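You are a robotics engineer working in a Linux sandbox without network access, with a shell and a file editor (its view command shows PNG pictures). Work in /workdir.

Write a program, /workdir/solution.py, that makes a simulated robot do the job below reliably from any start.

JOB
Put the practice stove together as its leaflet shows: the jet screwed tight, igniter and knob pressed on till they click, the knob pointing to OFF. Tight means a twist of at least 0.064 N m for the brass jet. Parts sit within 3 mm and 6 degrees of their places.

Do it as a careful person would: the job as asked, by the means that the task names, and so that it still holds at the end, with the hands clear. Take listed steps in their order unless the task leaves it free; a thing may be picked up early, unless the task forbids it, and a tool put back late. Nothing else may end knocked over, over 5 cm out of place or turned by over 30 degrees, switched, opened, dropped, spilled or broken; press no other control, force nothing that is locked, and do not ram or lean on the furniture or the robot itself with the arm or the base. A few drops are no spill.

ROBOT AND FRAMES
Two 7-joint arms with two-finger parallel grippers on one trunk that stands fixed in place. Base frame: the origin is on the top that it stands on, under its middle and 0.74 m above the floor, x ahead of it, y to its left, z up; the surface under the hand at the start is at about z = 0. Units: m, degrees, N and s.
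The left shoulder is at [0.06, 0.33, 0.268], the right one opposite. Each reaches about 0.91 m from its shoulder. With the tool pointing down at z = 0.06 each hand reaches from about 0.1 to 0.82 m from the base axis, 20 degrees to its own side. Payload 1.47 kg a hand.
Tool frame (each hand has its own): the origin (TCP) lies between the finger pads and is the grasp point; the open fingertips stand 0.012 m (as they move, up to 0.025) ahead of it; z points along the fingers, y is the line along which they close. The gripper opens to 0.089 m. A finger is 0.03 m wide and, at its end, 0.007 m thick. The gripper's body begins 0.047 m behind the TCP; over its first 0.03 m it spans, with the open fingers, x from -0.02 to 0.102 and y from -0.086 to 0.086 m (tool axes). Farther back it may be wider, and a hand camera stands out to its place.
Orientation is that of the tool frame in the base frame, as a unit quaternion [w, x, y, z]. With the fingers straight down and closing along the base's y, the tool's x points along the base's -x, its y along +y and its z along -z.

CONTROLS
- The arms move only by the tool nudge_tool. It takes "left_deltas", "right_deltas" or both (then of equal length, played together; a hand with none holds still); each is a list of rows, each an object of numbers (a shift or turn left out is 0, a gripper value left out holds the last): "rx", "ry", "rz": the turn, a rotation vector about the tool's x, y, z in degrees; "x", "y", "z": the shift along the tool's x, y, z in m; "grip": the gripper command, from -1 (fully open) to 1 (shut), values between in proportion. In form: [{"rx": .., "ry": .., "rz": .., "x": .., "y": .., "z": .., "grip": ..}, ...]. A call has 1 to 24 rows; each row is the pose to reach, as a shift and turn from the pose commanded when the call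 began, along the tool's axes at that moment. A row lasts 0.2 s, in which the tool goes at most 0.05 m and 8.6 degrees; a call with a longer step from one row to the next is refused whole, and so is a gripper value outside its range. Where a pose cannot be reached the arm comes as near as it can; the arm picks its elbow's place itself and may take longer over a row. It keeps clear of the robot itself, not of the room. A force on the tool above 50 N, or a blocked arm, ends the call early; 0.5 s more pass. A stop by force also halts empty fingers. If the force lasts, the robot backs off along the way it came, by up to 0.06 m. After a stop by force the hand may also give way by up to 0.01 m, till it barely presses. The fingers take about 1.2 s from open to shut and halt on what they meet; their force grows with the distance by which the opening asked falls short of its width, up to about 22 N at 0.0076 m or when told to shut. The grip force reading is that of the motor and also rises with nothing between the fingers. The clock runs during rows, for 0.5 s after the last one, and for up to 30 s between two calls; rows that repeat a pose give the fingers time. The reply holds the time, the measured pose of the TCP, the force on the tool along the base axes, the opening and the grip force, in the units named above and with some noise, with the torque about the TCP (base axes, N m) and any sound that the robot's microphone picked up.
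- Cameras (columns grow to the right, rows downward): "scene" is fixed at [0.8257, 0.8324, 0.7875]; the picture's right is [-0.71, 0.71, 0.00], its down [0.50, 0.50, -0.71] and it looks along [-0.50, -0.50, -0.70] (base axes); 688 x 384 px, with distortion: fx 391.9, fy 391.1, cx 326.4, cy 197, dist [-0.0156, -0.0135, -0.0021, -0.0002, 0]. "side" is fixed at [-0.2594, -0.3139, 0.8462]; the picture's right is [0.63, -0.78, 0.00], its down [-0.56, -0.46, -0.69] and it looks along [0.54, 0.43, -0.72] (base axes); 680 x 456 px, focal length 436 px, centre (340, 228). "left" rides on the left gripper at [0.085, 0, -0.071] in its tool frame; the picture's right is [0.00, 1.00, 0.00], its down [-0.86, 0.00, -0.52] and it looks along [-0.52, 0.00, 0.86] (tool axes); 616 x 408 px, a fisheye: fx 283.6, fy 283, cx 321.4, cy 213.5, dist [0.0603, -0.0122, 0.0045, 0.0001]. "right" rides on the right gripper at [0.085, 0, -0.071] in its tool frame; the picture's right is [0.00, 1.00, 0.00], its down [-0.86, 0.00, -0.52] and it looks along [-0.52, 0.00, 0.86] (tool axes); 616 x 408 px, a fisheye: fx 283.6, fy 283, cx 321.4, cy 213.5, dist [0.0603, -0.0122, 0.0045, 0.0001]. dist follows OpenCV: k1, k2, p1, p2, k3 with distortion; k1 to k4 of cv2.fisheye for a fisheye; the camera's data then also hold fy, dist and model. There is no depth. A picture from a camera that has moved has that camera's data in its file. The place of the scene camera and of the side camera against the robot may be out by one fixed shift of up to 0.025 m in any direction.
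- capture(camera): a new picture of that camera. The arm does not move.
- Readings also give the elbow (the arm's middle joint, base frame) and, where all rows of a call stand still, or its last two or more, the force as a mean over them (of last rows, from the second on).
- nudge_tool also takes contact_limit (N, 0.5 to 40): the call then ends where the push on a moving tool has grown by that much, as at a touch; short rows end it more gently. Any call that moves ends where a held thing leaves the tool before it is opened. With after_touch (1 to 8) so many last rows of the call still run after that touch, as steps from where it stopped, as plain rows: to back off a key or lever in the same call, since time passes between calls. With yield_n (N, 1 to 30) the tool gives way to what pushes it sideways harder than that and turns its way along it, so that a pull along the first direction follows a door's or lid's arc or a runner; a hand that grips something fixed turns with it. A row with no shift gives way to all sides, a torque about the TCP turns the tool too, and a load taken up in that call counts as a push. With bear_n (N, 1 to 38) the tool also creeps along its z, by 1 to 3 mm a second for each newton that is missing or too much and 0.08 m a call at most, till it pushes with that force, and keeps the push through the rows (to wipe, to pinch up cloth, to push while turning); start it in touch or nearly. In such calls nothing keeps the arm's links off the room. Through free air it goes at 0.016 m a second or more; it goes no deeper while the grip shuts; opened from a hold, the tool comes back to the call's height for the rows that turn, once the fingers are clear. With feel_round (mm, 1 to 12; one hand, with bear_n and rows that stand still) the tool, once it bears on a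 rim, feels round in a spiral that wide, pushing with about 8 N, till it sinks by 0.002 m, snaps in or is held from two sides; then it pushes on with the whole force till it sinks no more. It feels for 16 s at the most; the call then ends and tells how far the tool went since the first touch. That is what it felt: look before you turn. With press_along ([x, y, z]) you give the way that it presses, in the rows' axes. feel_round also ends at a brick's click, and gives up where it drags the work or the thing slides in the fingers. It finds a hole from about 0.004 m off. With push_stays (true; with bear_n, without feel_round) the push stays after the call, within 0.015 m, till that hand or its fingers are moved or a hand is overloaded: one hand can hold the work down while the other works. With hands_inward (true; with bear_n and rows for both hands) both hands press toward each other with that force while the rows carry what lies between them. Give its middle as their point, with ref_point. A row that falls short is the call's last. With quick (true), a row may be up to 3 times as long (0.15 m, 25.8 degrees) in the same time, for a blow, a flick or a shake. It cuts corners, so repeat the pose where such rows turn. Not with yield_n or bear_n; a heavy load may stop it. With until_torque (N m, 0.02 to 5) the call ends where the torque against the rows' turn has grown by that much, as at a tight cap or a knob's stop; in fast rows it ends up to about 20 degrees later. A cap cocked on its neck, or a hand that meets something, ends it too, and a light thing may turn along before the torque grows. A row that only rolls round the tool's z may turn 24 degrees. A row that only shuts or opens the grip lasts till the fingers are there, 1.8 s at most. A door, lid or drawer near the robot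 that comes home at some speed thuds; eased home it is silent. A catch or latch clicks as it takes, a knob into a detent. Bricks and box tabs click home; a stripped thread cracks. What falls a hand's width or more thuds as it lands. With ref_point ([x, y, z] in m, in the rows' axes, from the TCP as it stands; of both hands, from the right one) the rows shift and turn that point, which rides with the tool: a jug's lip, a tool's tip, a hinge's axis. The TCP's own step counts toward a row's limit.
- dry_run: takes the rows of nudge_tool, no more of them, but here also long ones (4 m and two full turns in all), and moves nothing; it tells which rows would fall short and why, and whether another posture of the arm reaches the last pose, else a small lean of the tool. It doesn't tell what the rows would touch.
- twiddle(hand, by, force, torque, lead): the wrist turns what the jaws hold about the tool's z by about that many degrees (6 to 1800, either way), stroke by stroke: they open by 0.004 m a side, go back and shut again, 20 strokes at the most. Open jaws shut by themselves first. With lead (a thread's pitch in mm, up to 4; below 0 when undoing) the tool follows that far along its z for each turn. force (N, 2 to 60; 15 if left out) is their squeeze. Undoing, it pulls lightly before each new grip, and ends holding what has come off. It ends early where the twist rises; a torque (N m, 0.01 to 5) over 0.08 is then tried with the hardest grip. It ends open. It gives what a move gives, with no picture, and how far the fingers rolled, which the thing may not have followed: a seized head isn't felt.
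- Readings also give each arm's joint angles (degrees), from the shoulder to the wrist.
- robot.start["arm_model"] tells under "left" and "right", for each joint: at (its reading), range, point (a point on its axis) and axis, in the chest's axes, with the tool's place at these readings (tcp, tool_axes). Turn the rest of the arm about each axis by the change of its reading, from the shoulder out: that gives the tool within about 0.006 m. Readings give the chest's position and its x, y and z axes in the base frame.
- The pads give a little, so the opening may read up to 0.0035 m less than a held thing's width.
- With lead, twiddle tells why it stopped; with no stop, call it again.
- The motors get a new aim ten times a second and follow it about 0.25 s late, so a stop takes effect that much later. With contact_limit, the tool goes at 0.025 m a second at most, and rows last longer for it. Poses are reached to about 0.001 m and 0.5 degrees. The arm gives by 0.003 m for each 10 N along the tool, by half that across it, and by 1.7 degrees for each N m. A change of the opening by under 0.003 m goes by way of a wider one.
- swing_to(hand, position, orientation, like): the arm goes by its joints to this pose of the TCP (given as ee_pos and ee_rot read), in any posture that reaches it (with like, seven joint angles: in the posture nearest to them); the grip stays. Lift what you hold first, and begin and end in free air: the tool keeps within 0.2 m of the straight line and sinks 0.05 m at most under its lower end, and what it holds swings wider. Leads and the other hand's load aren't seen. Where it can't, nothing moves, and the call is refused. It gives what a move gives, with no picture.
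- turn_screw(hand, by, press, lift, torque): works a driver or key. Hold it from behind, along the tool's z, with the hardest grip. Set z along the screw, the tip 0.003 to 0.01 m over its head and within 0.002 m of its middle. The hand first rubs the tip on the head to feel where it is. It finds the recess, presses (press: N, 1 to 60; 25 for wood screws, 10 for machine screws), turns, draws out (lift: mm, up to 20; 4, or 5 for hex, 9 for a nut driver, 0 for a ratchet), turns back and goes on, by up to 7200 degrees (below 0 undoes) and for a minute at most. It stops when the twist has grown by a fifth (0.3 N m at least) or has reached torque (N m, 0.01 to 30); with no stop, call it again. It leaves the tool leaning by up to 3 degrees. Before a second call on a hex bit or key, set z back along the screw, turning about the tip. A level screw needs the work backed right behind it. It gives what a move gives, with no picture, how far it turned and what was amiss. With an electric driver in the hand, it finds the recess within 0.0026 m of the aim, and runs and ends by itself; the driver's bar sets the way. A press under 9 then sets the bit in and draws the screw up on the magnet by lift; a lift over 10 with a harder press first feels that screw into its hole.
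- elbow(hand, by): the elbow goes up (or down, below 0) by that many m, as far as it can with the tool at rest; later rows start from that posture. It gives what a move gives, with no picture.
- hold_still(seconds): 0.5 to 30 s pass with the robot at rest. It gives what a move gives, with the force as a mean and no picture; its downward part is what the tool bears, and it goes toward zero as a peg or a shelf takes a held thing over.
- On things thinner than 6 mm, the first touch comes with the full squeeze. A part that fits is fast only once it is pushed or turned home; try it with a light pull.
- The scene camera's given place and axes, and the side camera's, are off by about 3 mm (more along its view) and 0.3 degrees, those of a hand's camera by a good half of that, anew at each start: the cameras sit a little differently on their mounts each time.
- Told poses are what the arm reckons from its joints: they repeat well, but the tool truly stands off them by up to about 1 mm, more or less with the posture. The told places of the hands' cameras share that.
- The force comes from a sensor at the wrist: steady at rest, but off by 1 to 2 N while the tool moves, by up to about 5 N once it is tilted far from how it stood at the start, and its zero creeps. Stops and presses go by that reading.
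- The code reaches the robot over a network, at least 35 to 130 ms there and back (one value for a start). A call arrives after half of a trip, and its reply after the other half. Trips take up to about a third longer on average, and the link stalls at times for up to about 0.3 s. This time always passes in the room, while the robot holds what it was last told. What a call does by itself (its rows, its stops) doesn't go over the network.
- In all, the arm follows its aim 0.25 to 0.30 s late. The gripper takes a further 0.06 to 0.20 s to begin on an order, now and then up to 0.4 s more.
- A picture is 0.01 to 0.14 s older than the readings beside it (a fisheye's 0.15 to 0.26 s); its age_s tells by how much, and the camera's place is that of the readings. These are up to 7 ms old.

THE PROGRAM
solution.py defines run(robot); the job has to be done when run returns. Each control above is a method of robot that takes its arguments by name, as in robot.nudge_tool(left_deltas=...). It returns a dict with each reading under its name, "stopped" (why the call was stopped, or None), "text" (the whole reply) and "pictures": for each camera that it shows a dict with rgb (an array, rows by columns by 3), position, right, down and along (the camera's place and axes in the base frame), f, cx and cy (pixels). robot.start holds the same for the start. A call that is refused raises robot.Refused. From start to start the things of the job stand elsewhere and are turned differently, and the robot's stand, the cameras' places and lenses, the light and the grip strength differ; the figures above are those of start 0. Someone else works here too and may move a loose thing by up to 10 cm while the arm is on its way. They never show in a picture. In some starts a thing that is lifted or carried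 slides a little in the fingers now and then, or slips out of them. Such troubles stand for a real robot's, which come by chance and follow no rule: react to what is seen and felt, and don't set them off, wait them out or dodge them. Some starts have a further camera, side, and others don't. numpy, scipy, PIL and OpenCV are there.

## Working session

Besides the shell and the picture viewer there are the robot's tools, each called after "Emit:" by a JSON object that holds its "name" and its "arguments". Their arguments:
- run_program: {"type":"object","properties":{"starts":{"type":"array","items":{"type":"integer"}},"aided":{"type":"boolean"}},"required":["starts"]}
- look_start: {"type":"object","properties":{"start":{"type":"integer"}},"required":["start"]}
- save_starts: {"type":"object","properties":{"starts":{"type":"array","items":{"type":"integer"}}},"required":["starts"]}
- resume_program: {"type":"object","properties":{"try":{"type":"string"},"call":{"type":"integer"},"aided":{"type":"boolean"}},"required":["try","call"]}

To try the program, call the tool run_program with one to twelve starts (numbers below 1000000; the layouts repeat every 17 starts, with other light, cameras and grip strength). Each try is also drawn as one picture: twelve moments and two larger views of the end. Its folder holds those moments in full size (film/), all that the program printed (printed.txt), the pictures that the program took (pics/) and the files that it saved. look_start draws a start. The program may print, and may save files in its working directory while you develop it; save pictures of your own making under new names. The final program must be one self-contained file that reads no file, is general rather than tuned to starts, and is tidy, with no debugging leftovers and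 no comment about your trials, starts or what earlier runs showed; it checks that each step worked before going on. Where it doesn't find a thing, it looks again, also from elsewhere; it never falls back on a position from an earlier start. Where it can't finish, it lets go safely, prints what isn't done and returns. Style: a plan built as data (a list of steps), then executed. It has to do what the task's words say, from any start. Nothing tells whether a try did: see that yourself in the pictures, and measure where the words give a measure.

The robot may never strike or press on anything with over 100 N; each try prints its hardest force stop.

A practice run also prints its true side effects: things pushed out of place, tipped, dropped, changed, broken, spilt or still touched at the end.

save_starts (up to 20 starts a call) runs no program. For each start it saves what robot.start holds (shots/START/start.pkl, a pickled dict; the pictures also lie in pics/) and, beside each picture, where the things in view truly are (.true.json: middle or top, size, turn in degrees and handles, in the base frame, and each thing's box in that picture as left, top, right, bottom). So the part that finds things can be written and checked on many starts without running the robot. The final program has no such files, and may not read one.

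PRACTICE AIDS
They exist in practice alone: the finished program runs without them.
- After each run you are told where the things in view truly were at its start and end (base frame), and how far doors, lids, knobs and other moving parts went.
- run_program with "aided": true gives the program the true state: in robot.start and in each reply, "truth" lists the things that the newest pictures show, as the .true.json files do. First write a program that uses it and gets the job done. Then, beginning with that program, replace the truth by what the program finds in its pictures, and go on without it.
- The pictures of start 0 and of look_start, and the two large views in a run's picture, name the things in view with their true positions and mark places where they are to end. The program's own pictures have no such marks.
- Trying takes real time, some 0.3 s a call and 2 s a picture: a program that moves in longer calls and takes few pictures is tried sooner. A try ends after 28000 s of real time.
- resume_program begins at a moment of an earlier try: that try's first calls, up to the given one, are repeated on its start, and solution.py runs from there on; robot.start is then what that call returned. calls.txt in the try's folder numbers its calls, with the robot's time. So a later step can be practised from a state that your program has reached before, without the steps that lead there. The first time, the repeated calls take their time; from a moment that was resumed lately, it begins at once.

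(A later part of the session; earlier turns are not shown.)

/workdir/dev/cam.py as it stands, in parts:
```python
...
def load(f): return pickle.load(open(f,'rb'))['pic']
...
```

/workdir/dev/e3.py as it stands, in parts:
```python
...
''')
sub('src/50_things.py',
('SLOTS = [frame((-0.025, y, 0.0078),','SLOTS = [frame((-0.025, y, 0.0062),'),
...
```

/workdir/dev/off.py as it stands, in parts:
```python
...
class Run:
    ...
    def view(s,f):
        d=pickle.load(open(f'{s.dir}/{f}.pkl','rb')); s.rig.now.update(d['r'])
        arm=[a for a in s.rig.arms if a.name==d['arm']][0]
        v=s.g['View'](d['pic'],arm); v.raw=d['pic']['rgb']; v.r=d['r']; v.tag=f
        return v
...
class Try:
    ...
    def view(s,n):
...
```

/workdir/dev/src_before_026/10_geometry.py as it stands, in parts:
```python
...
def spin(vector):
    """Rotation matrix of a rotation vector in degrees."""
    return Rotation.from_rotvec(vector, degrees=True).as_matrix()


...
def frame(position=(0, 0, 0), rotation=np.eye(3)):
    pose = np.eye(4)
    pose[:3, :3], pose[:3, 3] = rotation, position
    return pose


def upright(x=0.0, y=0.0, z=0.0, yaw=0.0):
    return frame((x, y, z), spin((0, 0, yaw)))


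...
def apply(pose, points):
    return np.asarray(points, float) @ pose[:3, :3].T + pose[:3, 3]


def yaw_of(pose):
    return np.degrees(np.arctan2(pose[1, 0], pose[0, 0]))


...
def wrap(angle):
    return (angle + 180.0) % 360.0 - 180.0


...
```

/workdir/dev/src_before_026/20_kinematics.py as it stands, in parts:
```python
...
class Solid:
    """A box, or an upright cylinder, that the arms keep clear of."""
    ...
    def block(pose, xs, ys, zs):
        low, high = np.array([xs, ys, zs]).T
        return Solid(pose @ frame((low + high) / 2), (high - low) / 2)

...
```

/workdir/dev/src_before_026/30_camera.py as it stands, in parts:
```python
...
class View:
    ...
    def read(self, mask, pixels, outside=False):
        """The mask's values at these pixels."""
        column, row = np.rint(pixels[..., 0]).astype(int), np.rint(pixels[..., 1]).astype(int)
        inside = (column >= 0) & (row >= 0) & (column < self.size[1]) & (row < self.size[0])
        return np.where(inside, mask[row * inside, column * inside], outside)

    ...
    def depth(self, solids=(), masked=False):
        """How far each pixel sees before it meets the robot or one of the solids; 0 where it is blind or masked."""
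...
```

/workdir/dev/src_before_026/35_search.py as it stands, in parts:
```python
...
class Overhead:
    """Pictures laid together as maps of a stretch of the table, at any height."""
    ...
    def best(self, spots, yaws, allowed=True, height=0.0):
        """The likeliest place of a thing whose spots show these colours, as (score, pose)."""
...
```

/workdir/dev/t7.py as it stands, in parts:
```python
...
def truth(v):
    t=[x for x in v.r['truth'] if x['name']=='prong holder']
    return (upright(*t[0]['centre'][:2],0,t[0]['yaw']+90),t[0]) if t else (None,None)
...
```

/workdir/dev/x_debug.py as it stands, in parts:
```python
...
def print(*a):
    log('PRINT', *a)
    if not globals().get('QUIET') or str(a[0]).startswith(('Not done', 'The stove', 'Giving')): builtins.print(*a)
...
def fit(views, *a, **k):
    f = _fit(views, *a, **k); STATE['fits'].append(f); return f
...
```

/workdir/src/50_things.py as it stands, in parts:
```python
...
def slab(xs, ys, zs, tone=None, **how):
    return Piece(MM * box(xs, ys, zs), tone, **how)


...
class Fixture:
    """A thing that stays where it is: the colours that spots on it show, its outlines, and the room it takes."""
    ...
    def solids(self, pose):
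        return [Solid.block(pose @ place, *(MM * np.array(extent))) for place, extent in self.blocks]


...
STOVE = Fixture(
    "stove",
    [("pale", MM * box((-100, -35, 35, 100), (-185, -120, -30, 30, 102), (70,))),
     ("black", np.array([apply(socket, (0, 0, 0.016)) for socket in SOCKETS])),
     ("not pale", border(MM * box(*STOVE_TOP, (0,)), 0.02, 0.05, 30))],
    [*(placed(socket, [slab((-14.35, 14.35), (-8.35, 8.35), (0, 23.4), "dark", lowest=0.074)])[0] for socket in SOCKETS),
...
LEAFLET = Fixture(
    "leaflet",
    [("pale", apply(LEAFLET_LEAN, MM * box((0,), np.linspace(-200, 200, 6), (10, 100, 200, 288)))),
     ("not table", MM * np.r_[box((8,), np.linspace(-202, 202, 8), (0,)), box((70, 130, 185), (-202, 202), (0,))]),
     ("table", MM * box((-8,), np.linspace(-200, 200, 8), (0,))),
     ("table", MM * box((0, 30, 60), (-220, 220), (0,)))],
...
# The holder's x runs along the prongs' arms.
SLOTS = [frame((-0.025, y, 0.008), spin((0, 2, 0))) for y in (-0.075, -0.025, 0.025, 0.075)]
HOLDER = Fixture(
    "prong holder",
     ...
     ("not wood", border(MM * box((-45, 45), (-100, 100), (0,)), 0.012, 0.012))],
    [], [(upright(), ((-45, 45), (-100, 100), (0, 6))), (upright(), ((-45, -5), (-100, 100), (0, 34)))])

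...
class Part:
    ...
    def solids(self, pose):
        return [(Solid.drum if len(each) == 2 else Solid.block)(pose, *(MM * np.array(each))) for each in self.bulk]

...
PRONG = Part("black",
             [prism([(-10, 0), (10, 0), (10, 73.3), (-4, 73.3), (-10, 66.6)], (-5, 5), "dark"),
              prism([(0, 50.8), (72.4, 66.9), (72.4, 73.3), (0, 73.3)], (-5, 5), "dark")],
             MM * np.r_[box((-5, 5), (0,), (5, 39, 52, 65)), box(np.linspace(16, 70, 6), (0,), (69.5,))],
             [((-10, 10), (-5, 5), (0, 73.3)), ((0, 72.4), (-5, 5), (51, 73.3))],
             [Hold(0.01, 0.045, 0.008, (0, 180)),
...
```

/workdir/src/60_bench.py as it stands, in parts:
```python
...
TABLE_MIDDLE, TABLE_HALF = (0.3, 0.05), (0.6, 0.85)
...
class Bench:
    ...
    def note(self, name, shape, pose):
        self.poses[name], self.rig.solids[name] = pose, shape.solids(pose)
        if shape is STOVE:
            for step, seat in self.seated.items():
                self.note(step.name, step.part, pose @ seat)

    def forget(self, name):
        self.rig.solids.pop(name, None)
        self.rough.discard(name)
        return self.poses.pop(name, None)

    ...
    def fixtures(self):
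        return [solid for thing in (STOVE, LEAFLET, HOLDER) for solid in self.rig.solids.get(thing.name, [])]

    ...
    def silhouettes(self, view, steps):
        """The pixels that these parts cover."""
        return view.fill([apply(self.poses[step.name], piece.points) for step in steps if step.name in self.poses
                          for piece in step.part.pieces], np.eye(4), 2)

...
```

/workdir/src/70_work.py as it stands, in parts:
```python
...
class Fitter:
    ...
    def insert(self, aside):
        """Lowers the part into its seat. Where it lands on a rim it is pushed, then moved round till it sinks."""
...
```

```bash
cd /workdir/dev; cat t7.py; echo ------; cat off.py; echo -----; cat x_debug.py; echo ----; cat sum.sh; ls ../runs | tail -30
```

```text
from off import *
import cv2
g=boot(); globals().update(g); np.set_printoptions(precision=1,suppress=True,linewidth=200)
def truth(v):
    t=[x for x in v.r['truth'] if x['name']=='prong holder']
    return (upright(*t[0]['centre'][:2],0,t[0]['yaw']+90),t[0]) if t else (None,None)
if __name__=='__main__':
  pieces=[slab((-45,45),(-100,100),(0,6),'red'),slab((-45,-5),(-100,100),(0,34),'red')]
  ims=[]
  for run,k in (('028_start80',0),('028_start80',3),('028_start77',0),('028_start77',3),('028_start79',1),('028_start83',2)):
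    t=Try(g,run); tag=[x for x in t.tags('pan-prong*_pick')][k*3]; v=t.view(tag); P,tt=truth(v)
    print(tag,tt, (inv(P)@t.bench.poses['prong holder'])[:2,3]*1000)
    ims.append(overlay(g,v,pieces,P,size=616,full=True))
  cv2.imwrite('/workdir/v/a.png',np.vstack([np.hstack(ims[:3]),np.hstack(ims[3:])]))
------
import pickle,glob,json,sys,os,time
def boot(*extra):
    g={}
    for f in sorted(glob.glob('/workdir/src/[0-9]*.py'))+list(extra): exec(compile(open(f).read(),f,'exec'),g)
    return g
class Fake:
    class Refused(Exception): pass
    def __init__(s,start): s.start=start
def shot(s):
    st=pickle.load(open(f'/workdir/shots/{s}/start.pkl','rb')); T=[]
    for f in glob.glob(f'/workdir/shots/{s}/pics/*.true.json'):
        d=json.load(open(f)); d=d if isinstance(d,list) else d.get('things',d)
        for t in d:
            if not any(t['name']==u['name'] and t['centre']==u['centre'] for u in T): T.append(t)
    st['truth']=T
    return Fake(st)
class Run:
    def __init__(s,g,run):
        s.g=g; s.dir='/workdir/runs/'+run
        n=int(run.split('start')[1])
        s.robot=Fake(pickle.load(open(s.dir+'/start.pkl','rb'))) if os.path.exists(s.dir+'/start.pkl') else shot(n%17)
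        s.rig=g['Rig'](s.robot)
    def has(s,f): return os.path.exists(f'{s.dir}/{f}.pkl')
    def view(s,f):
        d=pickle.load(open(f'{s.dir}/{f}.pkl','rb')); s.rig.now.update(d['r'])
        arm=[a for a in s.rig.arms if a.name==d['arm']][0]
        v=s.g['View'](d['pic'],arm); v.raw=d['pic']['rgb']; v.r=d['r']; v.tag=f
        return v
def overlay(g,v,pieces,pose,size=300,depth=None,pad=30,full=False,gain=1.3,text=''):
    import cv2,numpy as np
    S=4; im=cv2.convertScaleAbs(cv2.resize(np.ascontiguousarray(v.raw[:,:,::-1]),None,fx=S,fy=S,interpolation=cv2.INTER_CUBIC),alpha=gain)
    T=np.linalg.inv(v.pose)@pose
    P,n,e,st,_=g['edge_samples'](v,pieces,T,v.depth() if depth is None else depth,2)
    U=v.pixels(g['apply'](T,P)); ok=(np.abs(((U-e)*n).sum(1))<0.8)&(st>0.024)
    U=(U+.5)*S
    for u,o in zip(U,ok): cv2.circle(im,tuple(u.astype(int)),2 if full else 1,(255,255,0) if o else (0,0,255),-1)
    if full: return cv2.resize(im,(size,int(size*408/616)),interpolation=cv2.INTER_AREA)
    if not len(U): U=(v.project(pose[:3,3])[None]+.5)*S
    mid=(U.min(0)+U.max(0))/2; sz=int((U.max(0)-U.min(0)).max()+pad*2)
    im=cv2.resize(cv2.getRectSubPix(im,(sz,sz),tuple(map(float,mid))),(size,size),interpolation=cv2.INTER_AREA)
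    cv2.putText(im,text or v.tag,(3,12),0,0.4,(0,255,255),1)
    return im
NAMES={'igniter':'spark igniter','jet':'brass jet','drip':'drip ring','cup':'burner cup','flame':'brass flame ring','cover':'flame ring cover','crown':'brass crown','cap':'crown cap','knob':'stove knob','prong':'pan prong'}
def tpose(g,t):
    up=g['upright']; n=t['name']; p=up(*t['centre'][:2],t['centre'][2]-t['size'][2]/2,t['yaw'])
    if n=='burner cup': p=p@up(0,-0.007,0,90)
    if n=='stove knob': p=p@up(yaw=90)
    if n=='pan prong': p=p@up(0.031,0,0,180)
    if n=='practice stove': p=up(t['centre'][0],t['centre'][1]+.0555,0)
    return p
def true_near(g,v,key):
    import numpy as np
    c=[t for t in v.r['truth'] if t['name']==NAMES[key.rstrip('0123')]]
    if not c: return None
    return tpose(g,min(c,key=lambda t:np.linalg.norm(np.array(t['centre'])-v.tool[:3,3])))
def calibrate(g,r):
    import numpy as np
    inv=np.linalg.inv; nudged=g['nudged']
    S=tpose(g,[t for t in r.robot.start['truth'] if t['name']=='practice stove'][0])
    V0=[r.view(f'{k}_done') for k in NAMES if r.has(f'{k}_done') and k!='knob']
    for a in r.rig.arms:
        V=[v for v in V0 if v.arm is a]
        if not V: continue
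        ch,sup,n=g['solve_outlines'](V,g['STOVE'].pieces,lambda c:[inv(v.told@nudged(c[6:]))@S@nudged(c) for v in V],[.0007,.0007,1e-5,.1,.1,.2,.002,.002,.002,.2,.2,.2],10)
        a.mount_error=nudged(ch[6:]); a.calibrated=True; a.S=S@nudged(ch)
    return S
class Try:
    def __init__(s,g,run):
        s.g=g; s.dir=glob.glob('/workdir/runs/'+run+'*')[0]; s.robot=Fake(pickle.load(open(s.dir+'/start.pkl','rb'))); s.rig=g['Rig'](s.robot)
        s.bench=g['Bench'](s.rig,g['PLAN']); s.steps={x.name:x for x in g['PLAN']}
    def tags(s,pat='*'): return sorted(os.path.basename(f)[:-4] for f in glob.glob(f'{s.dir}/[0-9][0-9][0-9]_{pat}.pkl'))
    def view(s,n):
        import cv2
        f=glob.glob(f'{s.dir}/{n:03d}_*.pkl')[0] if isinstance(n,int) else f'{s.dir}/{n}.pkl'
        d=pickle.load(open(f,'rb')); s.rig.now.update(d['r']); pic=dict(d['pic']); pic['rgb']=cv2.imdecode(pic['rgb'],1)
        arm=[a for a in s.rig.arms if a.name==d['arm']][0]; arm.balance=d['balance']
        if d['cal']: arm.mount_error,arm.calibrated=d['mount'],True
        v=s.g['View'](pic,arm); v.raw=pic['rgb']; v.r=d['r']; v.tag=os.path.basename(f)[:-4]; v.poses=d['poses']; v.call=d['call']
        s.bench.poses={}; s.rig.solids={}
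        shapes={**{k:x.part for k,x in s.steps.items()},**{x.name:x for x in (s.g['STOVE'],s.g['LEAFLET'],s.g['HOLDER'])}}
        s.bench.seated={}
        for k,p in d['poses'].items(): s.bench.note(k,shapes[k],p)
        s.bench.seated={s.steps[k]:p for k,p in d.get('seated',{}).items()}
        if 'table' in d: s.bench.table_edges,s.bench.bare_spots,s.bench.bare_room=d['table']
        return v
-----


# ---- debugging hooks (development only)
import pickle, time, traceback, builtins, sys, resource
np.set_printoptions(precision=1, suppress=True, linewidth=200)
LOG = open('log.txt', 'a')
STATE = dict(n=0, calls=0, rig=None, tag='survey', t0=time.time(), fits=[])
def log(*a):
    builtins.print(f"[{STATE['calls']} {STATE['rig'].now['clock']:.0f}s]" if STATE['rig'] else '', *a, file=LOG, flush=True)
def print(*a):
    log('PRINT', *a)
    if not globals().get('QUIET') or str(a[0]).startswith(('Not done', 'The stove', 'Giving')): builtins.print(*a)
_call = Rig.call
def call(self, control, **kw):
    STATE['rig'] = self
    try: r = _call(self, control, **kw)
    except Refusal as e:
        log('REFUSED', control, str(e)[:200], np.array(kw.get('like', 0)).round(0)); raise
    STATE['calls'] += 1
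    extra = [l[:110] for l in r['text'].split('\n') if l.startswith(('heard', 'fingers rolled', 'the right tool went', 'the left tool went')) or 'short' in l]
    if r.get('stopped') or extra: log('   ', control, {k: v for k, v in kw.items() if k in ('contact_limit', 'bear_n', 'feel_round')}, (r.get('stopped') or '')[:90], extra)
    if control == 'capture': STATE['pic'] = r['pictures'][kw['camera']]
    return r
Rig.call = call
_look = Arm.look
def look(self):
    v = _look(self); STATE['n'] += 1; f = sys._getframe(1)
    if f.f_code.co_name == 'look_round': f = f.f_back
    v.tag = f"{STATE['n']:03d}_{STATE['tag']}_{f.f_code.co_name}".replace(' ', '-')
    pic = dict(STATE['pic']); pic['rgb'] = cv2.imencode('.png', np.ascontiguousarray(pic['rgb']))[1]; b = STATE['bench']
    pickle.dump(dict(pic=pic, r={k: x for k, x in self.rig.now.items() if k != 'pictures'}, arm=self.name, mount=self.mount_error, cal=self.calibrated, balance=self.balance,
                     poses=dict(b.poses), call=STATE['calls'], seated={s.name: p for s, p in b.seated.items()}, table=(b.table_edges, b.bare_spots, b.bare_room),
                     mounts={a.name: (a.mount_error, a.balance) for a in self.rig.arms}), open(v.tag + '.pkl', 'wb'))
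    return v
Arm.look = look
TN = {'igniter': 'spark igniter', 'jet': 'brass jet', 'flame ring': 'brass flame ring', 'crown': 'brass crown', 'knob': 'stove knob'}
def trues(step):
    n = TN.get(step.name, step.name.rstrip(' 1234'))
    return [t for t in STATE['rig'].now.get('truth') or [] if t['name'] == n]
def versus(step, pose):
    c = trues(step); at = apply(pose, step.part.middle)
    if not c: return '| no truth, at %s tilt %.0f' % (at * 1000, tilt_of(pose))
    t = min(c, key=lambda t: norm(np.array(t['centre']) - at))
    return f"| truth-est {(np.array(t['centre']) - at) * 1000} tilt {t['tilt']} vs {tilt_of(pose):.1f}"
_fit = fit
def fit(views, *a, **k):
    f = _fit(views, *a, **k); STATE['fits'].append(f); return f
def wrap_method(cls, name, after):
    old = getattr(cls, name)
    def new(self, *a, **k):
        STATE['fits'] = []; t = time.process_time()
        r = old(self, *a, **k)
        after(self, r, *a, **k)
        if time.process_time() - t > 12 and name in ('plan', 'route', 'guesses', 'recognise'): log('slow', name, '%.0f' % (time.process_time() - t))
        return r
    setattr(cls, name, new)
def sups():
    F = STATE['fits']
    return 'none' if not F else f'{F[0].support:.2f}/{F[0].count}' + (f' max {max(f.support for f in F):.2f}' if len(F) > 1 else '')
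wrap_method(Bench, 'refine', lambda s, r, step, view: log(' refine', view.tag, r, sups(), versus(step, s.poses[step.name])))
wrap_method(Bench, 'find_fixture', lambda s, r, f, v: log('fixture', f.name, r, sups(), s.poses.get(f.name, np.eye(4))[:2, 3] * 1000))
wrap_method(Bench, 'calibrate', lambda s, r, arm: log('calibrated', arm.name, arm.mount_error[:3, 3] * 1000, s.stove[:2, 3] * 1000, '%.2f' % yaw_of(s.stove)))
wrap_method(Bench, 'survey', lambda s, r: log('survey misses', [x.name for x in s.steps if x.name not in s.poses]))
wrap_method(Bench, 'sight_stove', lambda s, r, *a: log(' stove', sups(), s.stove[:2, 3] * 1000, '%.2f' % yaw_of(s.stove)))
wrap_method(Bench, 'guesses', lambda s, r, step, views, middle, half, cell: log('  guesses', views[0].tag[:3], '%.2f' % half[0], [f"{g[0]:.2f}{'f' if g[2] else 't'}" for g in r[:5]], versus(step, r[0][1]) if r else ''))
wrap_method(Bench, 'recognise', lambda s, r, step, views, place: log(' RECOGNISE', views[0].tag, len(views), place * 1000, r, sups(), versus(step, s.poses[step.name]) if r else [(t['centre'], t['tilt']) for t in trues(step)]))
def sits(s, r, step, seat, *a):
    f = STATE['fits'][-1]; off = inv(s.stove @ seat) @ f.pose
    log(' SITS', r, f'{f.support:.2f}/{f.count} key {f.key_support:.2f}', (apply(off, step.part.middle) - step.part.middle) * 1000, 'tilt %.1f yaw %.1f' % (tilt_of(off), yaw_of(off)), versus(step, s.stove @ seat))
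wrap_method(Bench, 'sits_right', sits)
wrap_method(Planner, 'plan', lambda s, r: log(' plan', r.arm.name, 'seat' if r.to_seat else f'spot {r.goal[:3, 3] * 1000}', 'from', r.source[:3, 3] * 1000, 'q', r.posture.round(0), r.end.round(0), 'lean %.0f w %.0f reach %.0f tool tilt %.0f goal tilt %.0f' % (180 - tilt_of(r.planned), r.hold.width * 1000, r.hold.reach * 1000, 180 - tilt_of(r.source @ r.planned), tilt_of(r.goal))))
wrap_method(Arm, 'route', lambda s, r, a, goal, *x, **k: r is None and log('   no route', s.name, a.round(0), goal.round(0)))
_mg = Fitter.measure_grip
def measure_grip(self, view):
    e = self.errand; STATE['fits'] = []; g0 = e.grip; _mg(self, view); d = inv(e.grip) @ g0
    log(' grip', view.tag, sups(), 'open %.1f' % (e.arm.opening * 1000), 'moved', apply(inv(e.grip), self.part.middle) * 1000 - apply(inv(g0), self.part.middle) * 1000, unspin(d[:3, :3]), versus(self.step, view.tool @ inv(e.grip)))
Fitter.measure_grip = measure_grip
wrap_method(Fitter, 'insert', lambda s, r, aside: log(' insert', r, (inv(s.errand.goal) @ s.errand.arm.pose @ inv(s.errand.grip))[:3, 3] * 1000))
_perform = Fitter.perform
def perform(self):
    step = self.step
    STATE['tag'] = step.name; STATE['fitter'] = self; log('=====', step.name, 'real %.0f' % (time.time() - STATE['t0']))
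    if globals().get('ONLY') and not step.name.startswith(ONLY): return True
    if not globals().get('GO_ON'): return _perform(self)
    try: return _perform(self)
    except Hopeless as e:
        print('SKIPPED', step.name, e)
        if any(a.held_width is not None for a in self.rig.arms): raise
        return True
Fitter.perform = perform
_check = Arm.check
def check(self, reply):
    try: return _check(self, reply)
    except Dropped:
        log('  DROP at', self.pose[:3, 3] * 1000, 'open %.1f' % (self.opening * 1000), (reply['stopped'] or '')[:60]); raise
Arm.check = check
_init = Bench.__init__
def init(self, *a):
    _init(self, *a); STATE['bench'] = self
Bench.__init__ = init
_run = run
def run(robot):
    pickle.dump({k: v for k, v in dict(robot.start).items() if k != 'pictures'}, open('start.pkl', 'wb'))
    try: _run(robot)
    except Exception:
        log(traceback.format_exc()); builtins.print('CRASH', traceback.format_exc()[-600:])
    log('end, real %.0f cpu %.0f MB %.0f' % (time.time() - STATE['t0'], time.process_time(), resource.getrusage(resource.RUSAGE_SELF).ru_maxrss / 1000))
----
#!/bin/bash
# usage: sum.sh batch
for r in /workdir/runs/$1_start*; do echo "== $(basename $r)"; grep -E "PRINT|DROP at|RECOGNISE.*False|insert False|SITS False|REFUSED|pop|Traceback|Error|survey misses \[.+\]|end, real" $r/log.txt | sed -E 's/^\[([0-9]+) [0-9]+s\]/\1/' | cut -c1-${2:-140}; done
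020_start43
021_start44
022_start36
023_start56
023_start57
023_start58
023_start59
023_start63
023_start64
023_start65
023_start67
024_start63
025_start63
026_start63
027_start68
027_start69
027_start70
027_start71
027_start72
027_start73
027_start74
027_start75
028_start76
028_start77
028_start78
028_start79
028_start80
028_start81
028_start82
028_start83
```

```bash
cd /workdir/dev; cat > t8.py <<'EOF'
from t7 import *
import sys
from multiprocessing import Pool
def job(run):
    t=Try(g,run); out=[]
    for k in (1,2,3,4):
        tags=t.tags(f'pan-prong-{k}_pick')
        if not tags: continue
        v=t.view(tags[0]); P,tt=truth(v)
        if P is None: continue
        H=t.bench.poses['prong holder']
        if abs(wrap(yaw_of(P)-yaw_of(H)))>90: P=P@upright(yaw=180)
        step=t.steps[f'pan prong {k}']
        pr=[x for x in v.r['truth'] if x['name']=='pan prong']
        est=t.bench.poses[step.name]
        tp=min(pr,key=lambda x:norm(np.array(x['centre'])-apply(est,PRONG.middle)))
        row=[]
        for hp,hb in ((6,36),(8,36),(10,36),(12,36)):
            pieces=[slab((-45,45),(-100,100),(0,hp),'red'),slab((-45,-5),(-100,100),(0,hb),'red')]
            prs=[s for s in t.bench.steps if s.part is PRONG]
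            d=v.depth([s for n in ('stove','leaflet') for s in t.rig.solids[n]],t.bench.silhouettes(v,prs))
            f=fit([v],[d],pieces,H,(0.004,0.004,0,0,0,2),10)
            e=inv(P)@f.pose
            row.append('%.2f/%d %s %.1f'%(f.support,f.count,e[:2,3]*1000,yaw_of(e)))
        e0=inv(P)@H
        out.append(f"{run} {k} coarse {e0[:2,3]*1000} {yaw_of(e0):.1f} | "+' | '.join(row)+f" | prong in holder {(apply(inv(P),tp['centre'])-apply(SLOTS[k-1],PRONG.middle))*1000} tilt {tp['tilt']}")
    return out
with Pool(4) as p:
    for o in p.map(job,[f'028_start{n}' for n in range(76,84)]):
        print('\n'.join(o))
EOF
nproc; OMP_NUM_THREADS=1 python3 t8.py
```

```text
2
028_start76 1 coarse [-4.8  1.6] 0.0 | 0.80/230 [ 0.2 -0.5] 0.5 | 0.90/231 [ 0.2 -0.6] 0.5 | 0.80/233 [ 0.2 -0.4] 0.5 | 0.81/232 [ 0.2 -0.2] 0.5 | prong in holder [-1.2 -0.2  0.5] tilt 1
028_start76 2 coarse [-4.8  1.6] 0.0 | 0.81/258 [ 0.2 -0.3] 0.5 | 0.93/258 [ 0.2 -0.3] 0.4 | 0.76/258 [ 0.2 -0.2] 0.5 | 0.76/259 [0.2 0.8] 0.5 | prong in holder [-1.4 -0.5  0.5] tilt 1
028_start76 3 coarse [-4.8  1.6] 0.0 | 0.92/247 [-0.2 -1. ] 0.3 | 0.94/246 [-0.2 -0.3] 0.3 | 0.85/248 [-0.2  0.1] 0.3 | 0.85/248 [-0.2 -0.4] 0.3 | prong in holder [-2.4 -0.2  0.5] tilt 2
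028_start76 4 coarse [-4.   1.1] 0.0 | 0.88/352 [ 0.9 -0.7] 0.2 | 0.94/353 [ 0.3 -0.3] 0.2 | 0.90/355 [-0.3  0. ] 0.2 | 0.89/355 [-0.9  0.5] 0.1 | prong in holder [-1.7 -1.   0.5] tilt 2
028_start77 1 coarse [-2.3  3.9] -2.0 | 0.81/231 [-0.3 -0.7] 0.6 | 0.88/237 [-0.2 -0.7] 0.6 | 0.78/239 [-0.2 -0.6] 0.6 | 0.79/239 [-0.2 -0.4] 0.6 | prong in holder [-1.2 -0.7  0.5] tilt 1
028_start77 2 coarse [-2.3  3.9] -2.0 | 0.81/265 [-0.3 -0.6] 0.4 | 0.91/266 [-0.3 -0.6] 0.4 | 0.76/266 [-0.3 -0.5] 0.4 | 0.74/265 [-0.3  0.7] 0.4 | prong in holder [-1.7 -0.7  0.5] tilt 2
028_start77 3 coarse [-2.3  3.9] -2.0 | 0.91/247 [-0.3 -1.3] 0.3 | 0.93/248 [-0.3 -0.5] 0.3 | 0.86/248 [-0.3  0.3] 0.3 | 0.84/248 [-0.3  2. ] 0.3 | prong in holder [-1.2 -0.5  0.5] tilt 2
028_start77 4 coarse [-1.3  3.9] -2.0 | 0.84/296 [ 0.1 -0.7] -0.1 | 0.91/296 [ 0.1 -0.8] -0.1 | 0.84/296 [ 0.1 -0.7] -0.1 | 0.84/298 [ 0.1 -0.9] -0.1 | prong in holder [-1.6 -0.4  0.5] tilt 2
028_start78 1 coarse [-9. -0.] 3.0 | 0.81/224 [0.3 0.2] -0.1 | 0.89/226 [0.4 0.1] -0.1 | 0.80/226 [0.4 0.3] -0.1 | 0.80/225 [0.3 0.5] -0.0 | prong in holder [-1.5 -0.   0.5] tilt 1
028_start78 2 coarse [-9. -0.] 3.0 | 0.80/255 [0.1 0.5] -0.2 | 0.93/255 [0.2 0.4] -0.2 | 0.76/254 [0.2 0.5] -0.2 | 0.75/256 [0.2 0.7] -0.2 | prong in holder [-1.5 -0.   0.5] tilt 2
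028_start78 3 coarse [-9. -0.] 3.0 | 0.90/252 [-0.1 -0.1] -0.4 | 0.92/264 [-0.1  0.6] -0.3 | 0.83/268 [-0.1  0.8] -0.3 | 0.83/265 [-0.1  0.6] -0.3 | prong in holder [-1.5 -0.   0.5] tilt 2
028_start78 4 coarse [-9. -0.] 3.0 | 0.85/299 [-0.4  1. ] -0.3 | 0.92/301 [-0.4  0.9] -0.3 | 0.85/301 [-0.4  0.9] -0.4 | 0.86/300 [-0.4  0.7] -0.4 | prong in holder [-1.5 -0.   0.5] tilt 2
028_start79 1 coarse [-2.8  3.5] -3.0 | 0.81/235 [-0.6 -0.5] -0.4 | 0.87/240 [-0.6 -0.4] -0.4 | 0.80/240 [-0.6 -0.4] -0.4 | 0.79/239 [-0.6 -0.1] -0.4 | prong in holder [-1.6 -0.4  0.5] tilt 1
028_start79 2 coarse [-3.1  4.4] -2.0 | 0.80/266 [-1.2  0.4] 0.5 | 0.92/265 [-1.2  0.6] 0.5 | 0.77/265 [-1.2  0.5] 0.5 | 0.74/266 [-1.2  0.9] 0.5 | prong in holder [-0.9  0.9  0.5] tilt 2
028_start79 3 coarse [-2.8  3.4] -2.0 | 0.92/248 [-1.1 -1.2] 0.4 | 0.92/249 [-1.1 -0.4] 0.4 | 0.84/248 [-1.1  0.1] 0.4 | 0.84/247 [-1.1  2.1] 0.4 | prong in holder [-1.9 -0.1  0.5] tilt 2
028_start79 4 coarse [-3.1  4.4] -2.0 | 0.83/296 [-1.1 -0.4] 0.3 | 0.91/296 [-1.1 -0.6] 0.3 | 0.84/297 [-1.1 -0.6] 0.3 | 0.84/297 [-1.1 -0.8] 0.2 | prong in holder [-2.2  0.1  0.5] tilt 2
028_start80 1 coarse [-6.3  0.4] -1.0 | 0.81/228 [-1.2  0.7] 0.4 | 0.90/227 [-1.1  0.8] 0.4 | 0.81/229 [-1.1  0.8] 0.4 | 0.81/228 [-1.1  1. ] 0.4 | prong in holder [-1.   0.1  0.5] tilt 1
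028_start80 2 coarse [-6.3  0.4] -1.0 | 0.84/258 [-0.9  0.8] 0.3 | 0.93/256 [-0.9  1. ] 0.3 | 0.76/256 [-0.9  0.9] 0.3 | 0.77/256 [-0.9  1.7] 0.4 | prong in holder [-1.4 -0.1  0.5] tilt 2
028_start80 3 coarse [-6.3  0.4] -1.0 | 0.91/246 [-1.1  0.4] 0.2 | 0.95/246 [-1.1  1.1] 0.2 | 0.85/246 [-1.1  1.5] 0.3 | 0.85/247 [-1.1  0.9] 0.2 | prong in holder [-1.4  0.6  0.5] tilt 2
028_start80 4 coarse [-5.4  0. ] -1.0 | 0.93/348 [-0.4  0. ] 0.2 | 0.94/348 [-0.9  0.3] 0.2 | 0.89/351 [-1.5  0.8] 0.1 | 0.89/350 [-2.1  1.2] 0.1 | prong in holder [-0.9 -0.   0.5] tilt 2
028_start81 1 coarse [-3.1 -1.9] 1.0 | 0.81/231 [-0.8  0.2] 0.8 | 0.90/232 [-0.8  0.3] 0.8 | 0.81/233 [-0.8  0.3] 0.8 | 0.80/232 [-0.8  0.5] 0.8 | prong in holder [-0.1 -0.3  0.5] tilt 1
028_start81 2 coarse [-3.1 -1.9] 1.0 | 0.84/257 [-0.5  0.2] 0.7 | 0.93/258 [-0.5  0.3] 0.6 | 0.77/257 [-0.5  0.4] 0.6 | 0.78/254 [-0.5  1.5] 0.7 | prong in holder [-1.3 -0.2  0.5] tilt 2
028_start81 3 coarse [-3.  -0.9] 1.0 | 0.91/247 [-0.7  0.2] 0.4 | 0.94/252 [-0.7  1.1] 0.4 | 0.85/259 [-0.7  1.2] 0.4 | 0.85/252 [-0.7  1. ] 0.4 | prong in holder [-1.6  0.8  0.5] tilt 2
028_start81 4 coarse [-2.  -0.9] 1.0 | 0.92/351 [ 0.9 -0. ] 0.4 | 0.94/353 [0.3 0.2] 0.4 | 0.89/353 [-0.3  0.7] 0.3 | 0.89/355 [-0.8  1.1] 0.3 | prong in holder [-0.8  0.8  0.5] tilt 2
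028_start82 1 coarse [-5.9  1.4] 2.0 | 0.80/228 [0.6 1.2] 0.1 | 0.89/229 [0.7 1.2] 0.1 | 0.80/229 [0.7 1.3] 0.1 | 0.81/228 [0.6 1.6] 0.1 | prong in holder [-0.7  0.3  0.5] tilt 1
028_start82 2 coarse [-5.9  1.4] 2.0 | 0.81/257 [0.6 1.3] -0.1 | 0.91/259 [0.6 1.2] -0.1 | 0.76/259 [0.6 1.3] -0.1 | 0.70/258 [0.6 2.2] -0.1 | prong in holder [-1.2  0.5  0.5] tilt 2
028_start82 3 coarse [-5.9  1.3] 3.0 | 0.90/251 [0.1 0.3] 0.7 | 0.93/252 [0.1 1. ] 0.7 | 0.83/252 [0.1 1.5] 0.7 | 0.83/252 [0.1 0.9] 0.7 | prong in holder [-2.2 -0.2  0.5] tilt 2
028_start82 4 coarse [-4.9  1.3] 3.0 | 0.84/301 [0.7 1.5] 0.6 | 0.92/300 [0.7 1.4] 0.6 | 0.85/301 [0.7 1.4] 0.6 | 0.85/301 [0.7 1.3] 0.6 | prong in holder [-1.5 -0.2  0.5] tilt 2
028_start83 1 coarse [-4.1  0.3] -2.0 | 0.81/231 [-1.   0.5] -0.3 | 0.90/231 [-1.   0.6] -0.2 | 0.81/232 [-1.   0.6] -0.2 | 0.81/233 [-1.   0.8] -0.2 | prong in holder [-2.5  0.7  0.5] tilt 1
028_start83 2 coarse [-4.1  0.3] -2.0 | 0.84/259 [-1.   0.4] -0.3 | 0.93/258 [-0.9  0.6] -0.3 | 0.77/257 [-0.9  0.6] -0.3 | 0.70/258 [-0.9  1.3] -0.3 | prong in holder [-2.1  0.6  0.5] tilt 1
028_start83 3 coarse [-4.1  0.3] -2.0 | 0.92/245 [-0.9 -0.1] -0.4 | 0.95/247 [-0.9  0.6] -0.3 | 0.87/246 [-0.9  1.3] -0.3 | 0.82/256 [-0.9  3.1] -0.3 | prong in holder [-1.8  0.4  0.5] tilt 2
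028_start83 4 coarse [-3.  -0.5] -2.0 | 0.85/296 [-0.7  0.4] -0.3 | 0.92/298 [-0.7  0.3] -0.3 | 0.86/298 [-0.7  0.3] -0.3 | 0.85/300 [-0.7  0.1] -0.3 | prong in holder [-0.3 -0.6  0.5] tilt 2
```

```bash
cd /workdir/runs; ls 028_start80 | grep -v pkl; ls | wc -l; cat > /tmp/hm.py <<'EOF'
import glob,pickle,os,numpy as np
for d in sorted(glob.glob('/workdir/runs/0*')):
    fs=sorted(glob.glob(d+'/[0-9][0-9][0-9]_*.pkl'))
    if not fs or not os.path.exists(d+'/start.pkl'): continue
    st=pickle.load(open(d+'/start.pkl','rb'))
    if not st.get('truth'): continue
    first={}
    for t in st['truth']: first.setdefault(t['name'],np.array(t['centre']))
    moved={}
    for f in fs:
        tag=os.path.basename(f)
        if not ('_pick' in tag or 'survey' in tag): continue
        r=pickle.load(open(f,'rb'))['r']
        for t in r.get('truth') or []:
            n=t['name']; c=np.array(t['centre'])
            if n=='pan prong': continue
            first.setdefault(n,c)
            if n not in moved and np.linalg.norm(c-first[n])>0.008 and abs(c[2]-first[n][2])<0.002: moved[n]=(tag[:-4],int(1000*np.linalg.norm(c-first[n])))
    print(os.path.basename(d),moved)
EOF
python3 /tmp/hm.py
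```

```text
calls.txt
film
film.png
log.txt
pics
printed.txt
solution.py
86
016_start4 {}
016_start9 {}
018_start34 {}
018_start35 {}
018_start36 {}
018_start37 {}
018_start38 {'brass jet': ('037_jet_pick', 192), 'burner cup': ('055_burner-cup_pick', 72), 'brass flame ring': ('067_flame-ring_pick', 166)}
018_start39 {'stove knob': ('093_knob_pick', 276)}
018_start40 {'brass crown': ('057_crown_pick', 266), 'crown cap': ('067_crown-cap_pick', 150)}
018_start41 {}
018_start42 {'brass jet': ('027_jet_pick', 380), 'brass crown': ('058_crown_pick', 60)}
018_start43 {}
018_start44 {'brass jet': ('023_jet_pick', 84)}
018_start45 {'burner cup': ('039_burner-cup_pick', 322)}
019_start34 {'brass jet': ('028_jet_pick', 138), 'burner cup': ('046_burner-cup_pick', 124), 'stove knob': ('136_knob_pick', 386)}
019_start35 {'brass jet': ('028_jet_pick', 351), 'burner cup': ('046_burner-cup_pick', 256), 'brass flame ring': ('061_flame-ring_pick', 83), 'crown cap': ('092_crown-cap_pick', 150)}
019_start36 {'spark igniter': ('027_igniter_pick', 234), 'brass jet': ('037_jet_pick', 295), 'stove knob': ('133_knob_pick', 419)}
019_start37 {'brass jet': ('028_jet_pick', 359), 'flame ring cover': ('052_flame-ring-cover_pick', 77), 'stove knob': ('109_knob_pick', 330)}
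019_start38 {'spark igniter': ('026_igniter_pick', 444), 'brass jet': ('036_jet_pick', 191), 'burner cup': ('048_burner-cup_pick', 81)}
019_start43 {}
019_start44 {'drip ring': ('031_drip-ring_pick', 103)}
019_start45 {'burner cup': ('039_burner-cup_pick', 191), 'flame ring cover': ('051_flame-ring-cover_pick', 93), 'stove knob': ('108_knob_pick', 98)}
023_start56 {'brass flame ring': ('076_flame-ring_pick', 67), 'stove knob': ('161_knob_pick', 145)}
023_start57 {'brass jet': ('035_jet_pick', 90), 'crown cap': ('094_crown-cap_pick', 150), 'prong holder': ('161_pan-prong-3_pick', 10), 'stove knob': ('204_knob_pick', 30)}
023_start58 {'brass jet': ('071_jet_pick', 110), 'brass flame ring': ('128_flame-ring_pick', 59)}
023_start59 {'brass jet': ('040_jet_pick', 519), 'burner cup': ('126_burner-cup_pick', 326), 'brass flame ring': ('153_flame-ring_pick', 175), 'brass crown': ('269_crown_pick', 86), 'crown cap': ('292_crown-cap_pick', 151), 'stove knob': ('368_knob_pick', 47)}
023_start63 {'spark igniter': ('023_igniter_pick', 19), 'drip ring': ('064_drip-ring_pick', 11), 'brass flame ring': ('086_flame-ring_pick', 179), 'flame ring cover': ('097_flame-ring-cover_pick', 12)}
023_start64 {'brass jet': ('047_jet_pick', 23), 'burner cup': ('064_burner-cup_pick', 40), 'flame ring cover': ('080_flame-ring-cover_pick', 97), 'brass crown': ('106_crown_pick', 18), 'stove knob': ('220_knob_pick', 98)}
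023_start65 {'spark igniter': ('023_igniter_pick', 33), 'brass jet': ('050_jet_pick', 21), 'brass crown': ('096_crown_pick', 17), 'prong holder': ('125_pan-prong-3_pick', 10), 'stove knob': ('185_knob_pick', 20)}
023_start67 {'spark igniter': ('023_igniter_pick', 38), 'burner cup': ('039_burner-cup_pick', 49), 'crown cap': ('082_crown-cap_pick', 62), 'stove knob': ('152_knob_pick', 86)}
027_start68 {'prong holder': ('067_pan-prong-4_pick', 8)}
027_start69 {}
027_start70 {'spark igniter': ('024_igniter_pick', 140)}
027_start71 {}
027_start72 {'spark igniter': ('024_igniter_pick', 284), 'flame ring cover': ('036_pan-prong-2_pick', 9)}
027_start73 {}
027_start74 {'spark igniter': ('024_igniter_pick', 314)}
027_start75 {}
028_start76 {'brass jet': ('028_jet_pick', 520)}
028_start77 {}
028_start78 {}
028_start79 {'brass jet': ('028_jet_pick', 373), 'burner cup': ('046_burner-cup_pick', 266), 'stove knob': ('108_knob_pick', 97)}
028_start80 {}
028_start81 {'spark igniter': ('024_igniter_pick', 279), 'brass jet': ('034_jet_pick', 229)}
028_start82 {}
028_start83 {}
```

```bash
cd /workdir/dev; cat ed.py; cp -r ../src src_before_029; cat > /tmp/e.py <<'EOF'
import sys; sys.path.insert(0,'/workdir/dev')
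def sub(f,a,b):
    p='/workdir/src/'+f; s=open(p).read(); assert s.count(a)==1,(f,a,s.count(a)); open(p,'w').write(s.replace(a,b))
sub('50_things.py',"SLOTS = [frame((-0.025, y, 0.008), spin((0, 2, 0)))","SLOTS = [frame((-0.026, y, 0.0085), spin((0, 1.5, 0)))")
sub('50_things.py',"""    [], [(upright(), ((-45, 45), (-100, 100), (0, 6))), (upright(), ((-45, -5), (-100, 100), (0, 34)))])""",
"""    [slab(*block, "red") for block in HOLDER_BLOCKS], [(upright(), block) for block in HOLDER_BLOCKS])""")
sub('50_things.py',"""HOLDER = Fixture(""","""HOLDER_BLOCKS = [((-45, 45), (-100, 100), (0, 8)), ((-45, -5), (-100, 100), (0, 36))]
HOLDER = Fixture(""")
EOF
python3 /tmp/e.py
cat > t9.py <<'EOF'
from t7 import *
import sys
from multiprocessing import Pool
def job(run):
    t=Try(g,run); V=[t.view(x) for x in t.tags('survey_look_over')[:8]]
    for a in t.rig.arms: a.mount_error,a.calibrated=np.eye(4),False
    b=t.bench; b.poses={}; t.rig.solids={}; out=run
    T=[x for v in V for x in v.r['truth'] if x['name']=='prong holder']+[x for x in t.robot.start['truth'] if x['name']=='prong holder']
    for fx in (STOVE,LEAFLET,HOLDER):
        depths=[v.depth(b.fixtures()) for v in V]
        score,pose=Overhead(V,depths,TABLE_MIDDLE,TABLE_HALF,0.006).best(fx.spots,range(0,360,3))
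        f=fit(V,depths,fx.pieces,pose,(0.005,0.005,0,0,0,2)); b.note(fx.name,fx,f.pose)
        out+=' | %s %.2f %.2f/%d'%(fx.name[:5],score,f.support,f.count)
    P=upright(*T[0]['centre'][:2],0,T[0]['yaw']+90)
    if abs(wrap(yaw_of(P)-yaw_of(pose)))>90: P=P@upright(yaw=180)
    for p in (pose,f.pose): e=inv(P)@p; out+=' %s %.1f'%(e[:2,3]*1000,yaw_of(e))
    # what a search finds with the true holder hidden
    b.forget(HOLDER.name); hide=Solid.block(P,(-0.07,0.07),(-0.13,0.13),(0,0.09))
    depths=[v.depth(b.fixtures()+[hide]) for v in V]
    score,pose=Overhead(V,depths,TABLE_MIDDLE,TABLE_HALF,0.006).best(HOLDER.spots,range(0,360,3))
    f=fit(V,depths,HOLDER.pieces,pose,(0.005,0.005,0,0,0,2))
    return out+' | false %.2f %.2f/%d'%(score,f.support,f.count)
runs=[os.path.basename(d) for d in sorted(glob.glob('/workdir/runs/02[378]_*'))]
with Pool(2) as p:
    for o in p.imap(job,runs): print(o,flush=True)
EOF
OMP_NUM_THREADS=1 timeout 570 python3 t9.py
```

```text
def sub(p,*pairs):
    p='/workdir/'+p; s=open(p).read()
    for a,b in pairs:
        assert s.count(a)==1,(p,a,s.count(a)); s=s.replace(a,b)
    open(p,'w').write(s)
def between(p,a,b,new):
    p='/workdir/'+p; s=open(p).read(); i=s.index(a); j=s.index(b,i+1) if b else len(s)
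    open(p,'w').write(s[:i]+new+s[j:])
023_start56 | stove 0.82 0.69/444 | leafl 0.44 0.48/874 | prong 0.71 0.49/981 [-4.9  2.2] 1.0 [-1.4  1.7] 0.7 | false 0.21 0.02/81
023_start57 | stove 0.80 0.60/494 | leafl 0.41 0.59/829 | prong 0.76 0.59/983 [-3.   0.3] -2.0 [0.7 0.2] -0.0 | false 0.22 0.07/82
023_start58 | stove 0.78 0.60/582 | leafl 0.36 0.52/918 | prong 0.79 0.54/910 [-3.   1.1] 1.0 [-1.2 -2.3] 0.1 | false 0.21 0.05/83
023_start59 | stove 0.79 0.67/543 | leafl 0.39 0.44/1090 | prong 0.75 0.65/874 [-4.8  1.6] 0.0 [ 1.1 -2.3] 0.2 | false 0.22 0.02/91
023_start63 | stove 0.77 0.73/575 | leafl 0.38 0.45/890 | prong 0.74 0.65/869 [-6.3  0.4] -1.0 [3.4 0.3] 0.0 | false 0.22 0.02/98
023_start64 | stove 0.81 0.55/444 | leafl 0.43 0.45/923 | prong 0.73 0.55/959 [-3.1 -1.9] 1.0 [1.2 2.4] 0.7 | false 0.22 0.05/84
023_start65 | stove 0.77 0.41/564 | leafl 0.40 0.44/892 | prong 0.78 0.47/908 [-5.9  1.4] 2.0 [-1.1  1.2] -0.3 | false 0.22 0.04/90
023_start67 | stove 0.78 0.44/582 | leafl 0.36 0.47/937 | prong 0.77 0.54/916 [-5.7  4.2] -0.0 [-1.7  1. ] 0.3 | false 0.22 0.05/87
027_start68 | stove 0.78 0.70/480 | leafl 0.39 0.43/705 | prong 0.75 0.53/935 [-8.   0.3] -2.0 [-0.6  2.7] -0.1 | false 0.22 0.05/82
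027_start69 | stove 0.75 0.56/547 | leafl 0.49 0.44/1178 | prong 0.72 0.44/917 [-3.1  0.6] -2.0 [1.1 0.9] 0.3 | false 0.22 0.02/87
027_start70 | stove 0.80 0.44/497 | leafl 0.39 0.31/875 | prong 0.74 0.42/965 [-5.9 -2.3] -0.0 [2.  2.3] -0.5 | false 0.22 0.03/106
027_start71 | stove 0.78 0.67/497 | leafl 0.44 0.58/828 | prong 0.74 0.61/972 [-8.  3.] -3.0 [0.7 2. ] 0.2 | false 0.22 0.07/89
027_start72 | stove 0.80 0.69/468 | leafl 0.38 0.60/1162 | prong 0.74 0.69/822 [-5.   0.7] -0.0 [0.9 0.7] -0.3 | false 0.21 0.11/64
027_start73 | stove 0.80 0.75/470 | leafl 0.40 0.47/1173 | prong 0.75 0.71/918 [-4.9  2.2] 1.0 [0.  2.2] 0.5 | false 0.21 0.04/84
027_start74 | stove 0.83 0.52/492 | leafl 0.40 0.47/832 | prong 0.74 0.62/990 [-9.   0.8] -2.0 [-1.7  1.1] 0.0 | false 0.22 0.06/83
027_start75 | stove 0.72 0.36/580 | leafl 0.38 0.58/912 | prong 0.78 0.54/913 [-2.8  7.1] 1.0 [0.8 4.2] 0.0 | false 0.21 0.03/63
028_start76 | stove 0.78 0.69/550 | leafl 0.40 0.43/1090 | prong 0.75 0.63/877 [-4.8  1.6] 0.0 [ 1.6 -0.5] 0.4 | false 0.22 0.01/93
028_start77 | stove 0.78 0.55/467 | leafl 0.41 0.39/1184 | prong 0.76 0.62/869 [-2.3  3.9] -2.0 [1.1 2.3] 0.4 | false 0.21 0.15/65
028_start78 | stove 0.80 0.84/581 | leafl 0.37 0.54/994 | prong 0.79 0.75/890 [-9. -0.] 3.0 [-1.2 -0.7] -0.2 | false 0.22 0.05/84
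028_start79 | stove 0.73 0.68/413 | leafl 0.41 0.46/883 | prong 0.75 0.53/860 [-2.8  3.5] -3.0 [-0.3  1. ] -0.6 | false 0.20 0.01/143
028_start80 | stove 0.78 0.62/580 | leafl 0.39 0.59/899 | prong 0.73 0.68/870 [-6.3  0.4] -1.0 [0.1 2. ] 0.2 | false 0.22 0.02/81
028_start81 | stove 0.81 0.52/438 | leafl 0.42 0.44/925 | prong 0.72 0.50/957 [-3.1 -1.9] 1.0 [ 1.1 -0.2] 0.9 | false 0.22 0.05/84
028_start82 | stove 0.77 0.61/526 | leafl 0.39 0.37/957 | prong 0.78 0.40/910 [-5.9  1.4] 2.0 [ 2.  -0.8] 0.0 | false 0.22 0.05/86
028_start83 | stove 0.79 0.59/476 | leafl 0.39 0.55/1157 | prong 0.77 0.66/865 [-4.1  0.3] -2.0 [-1.2  1. ] -0.3 | false 0.21 0.05/38
```

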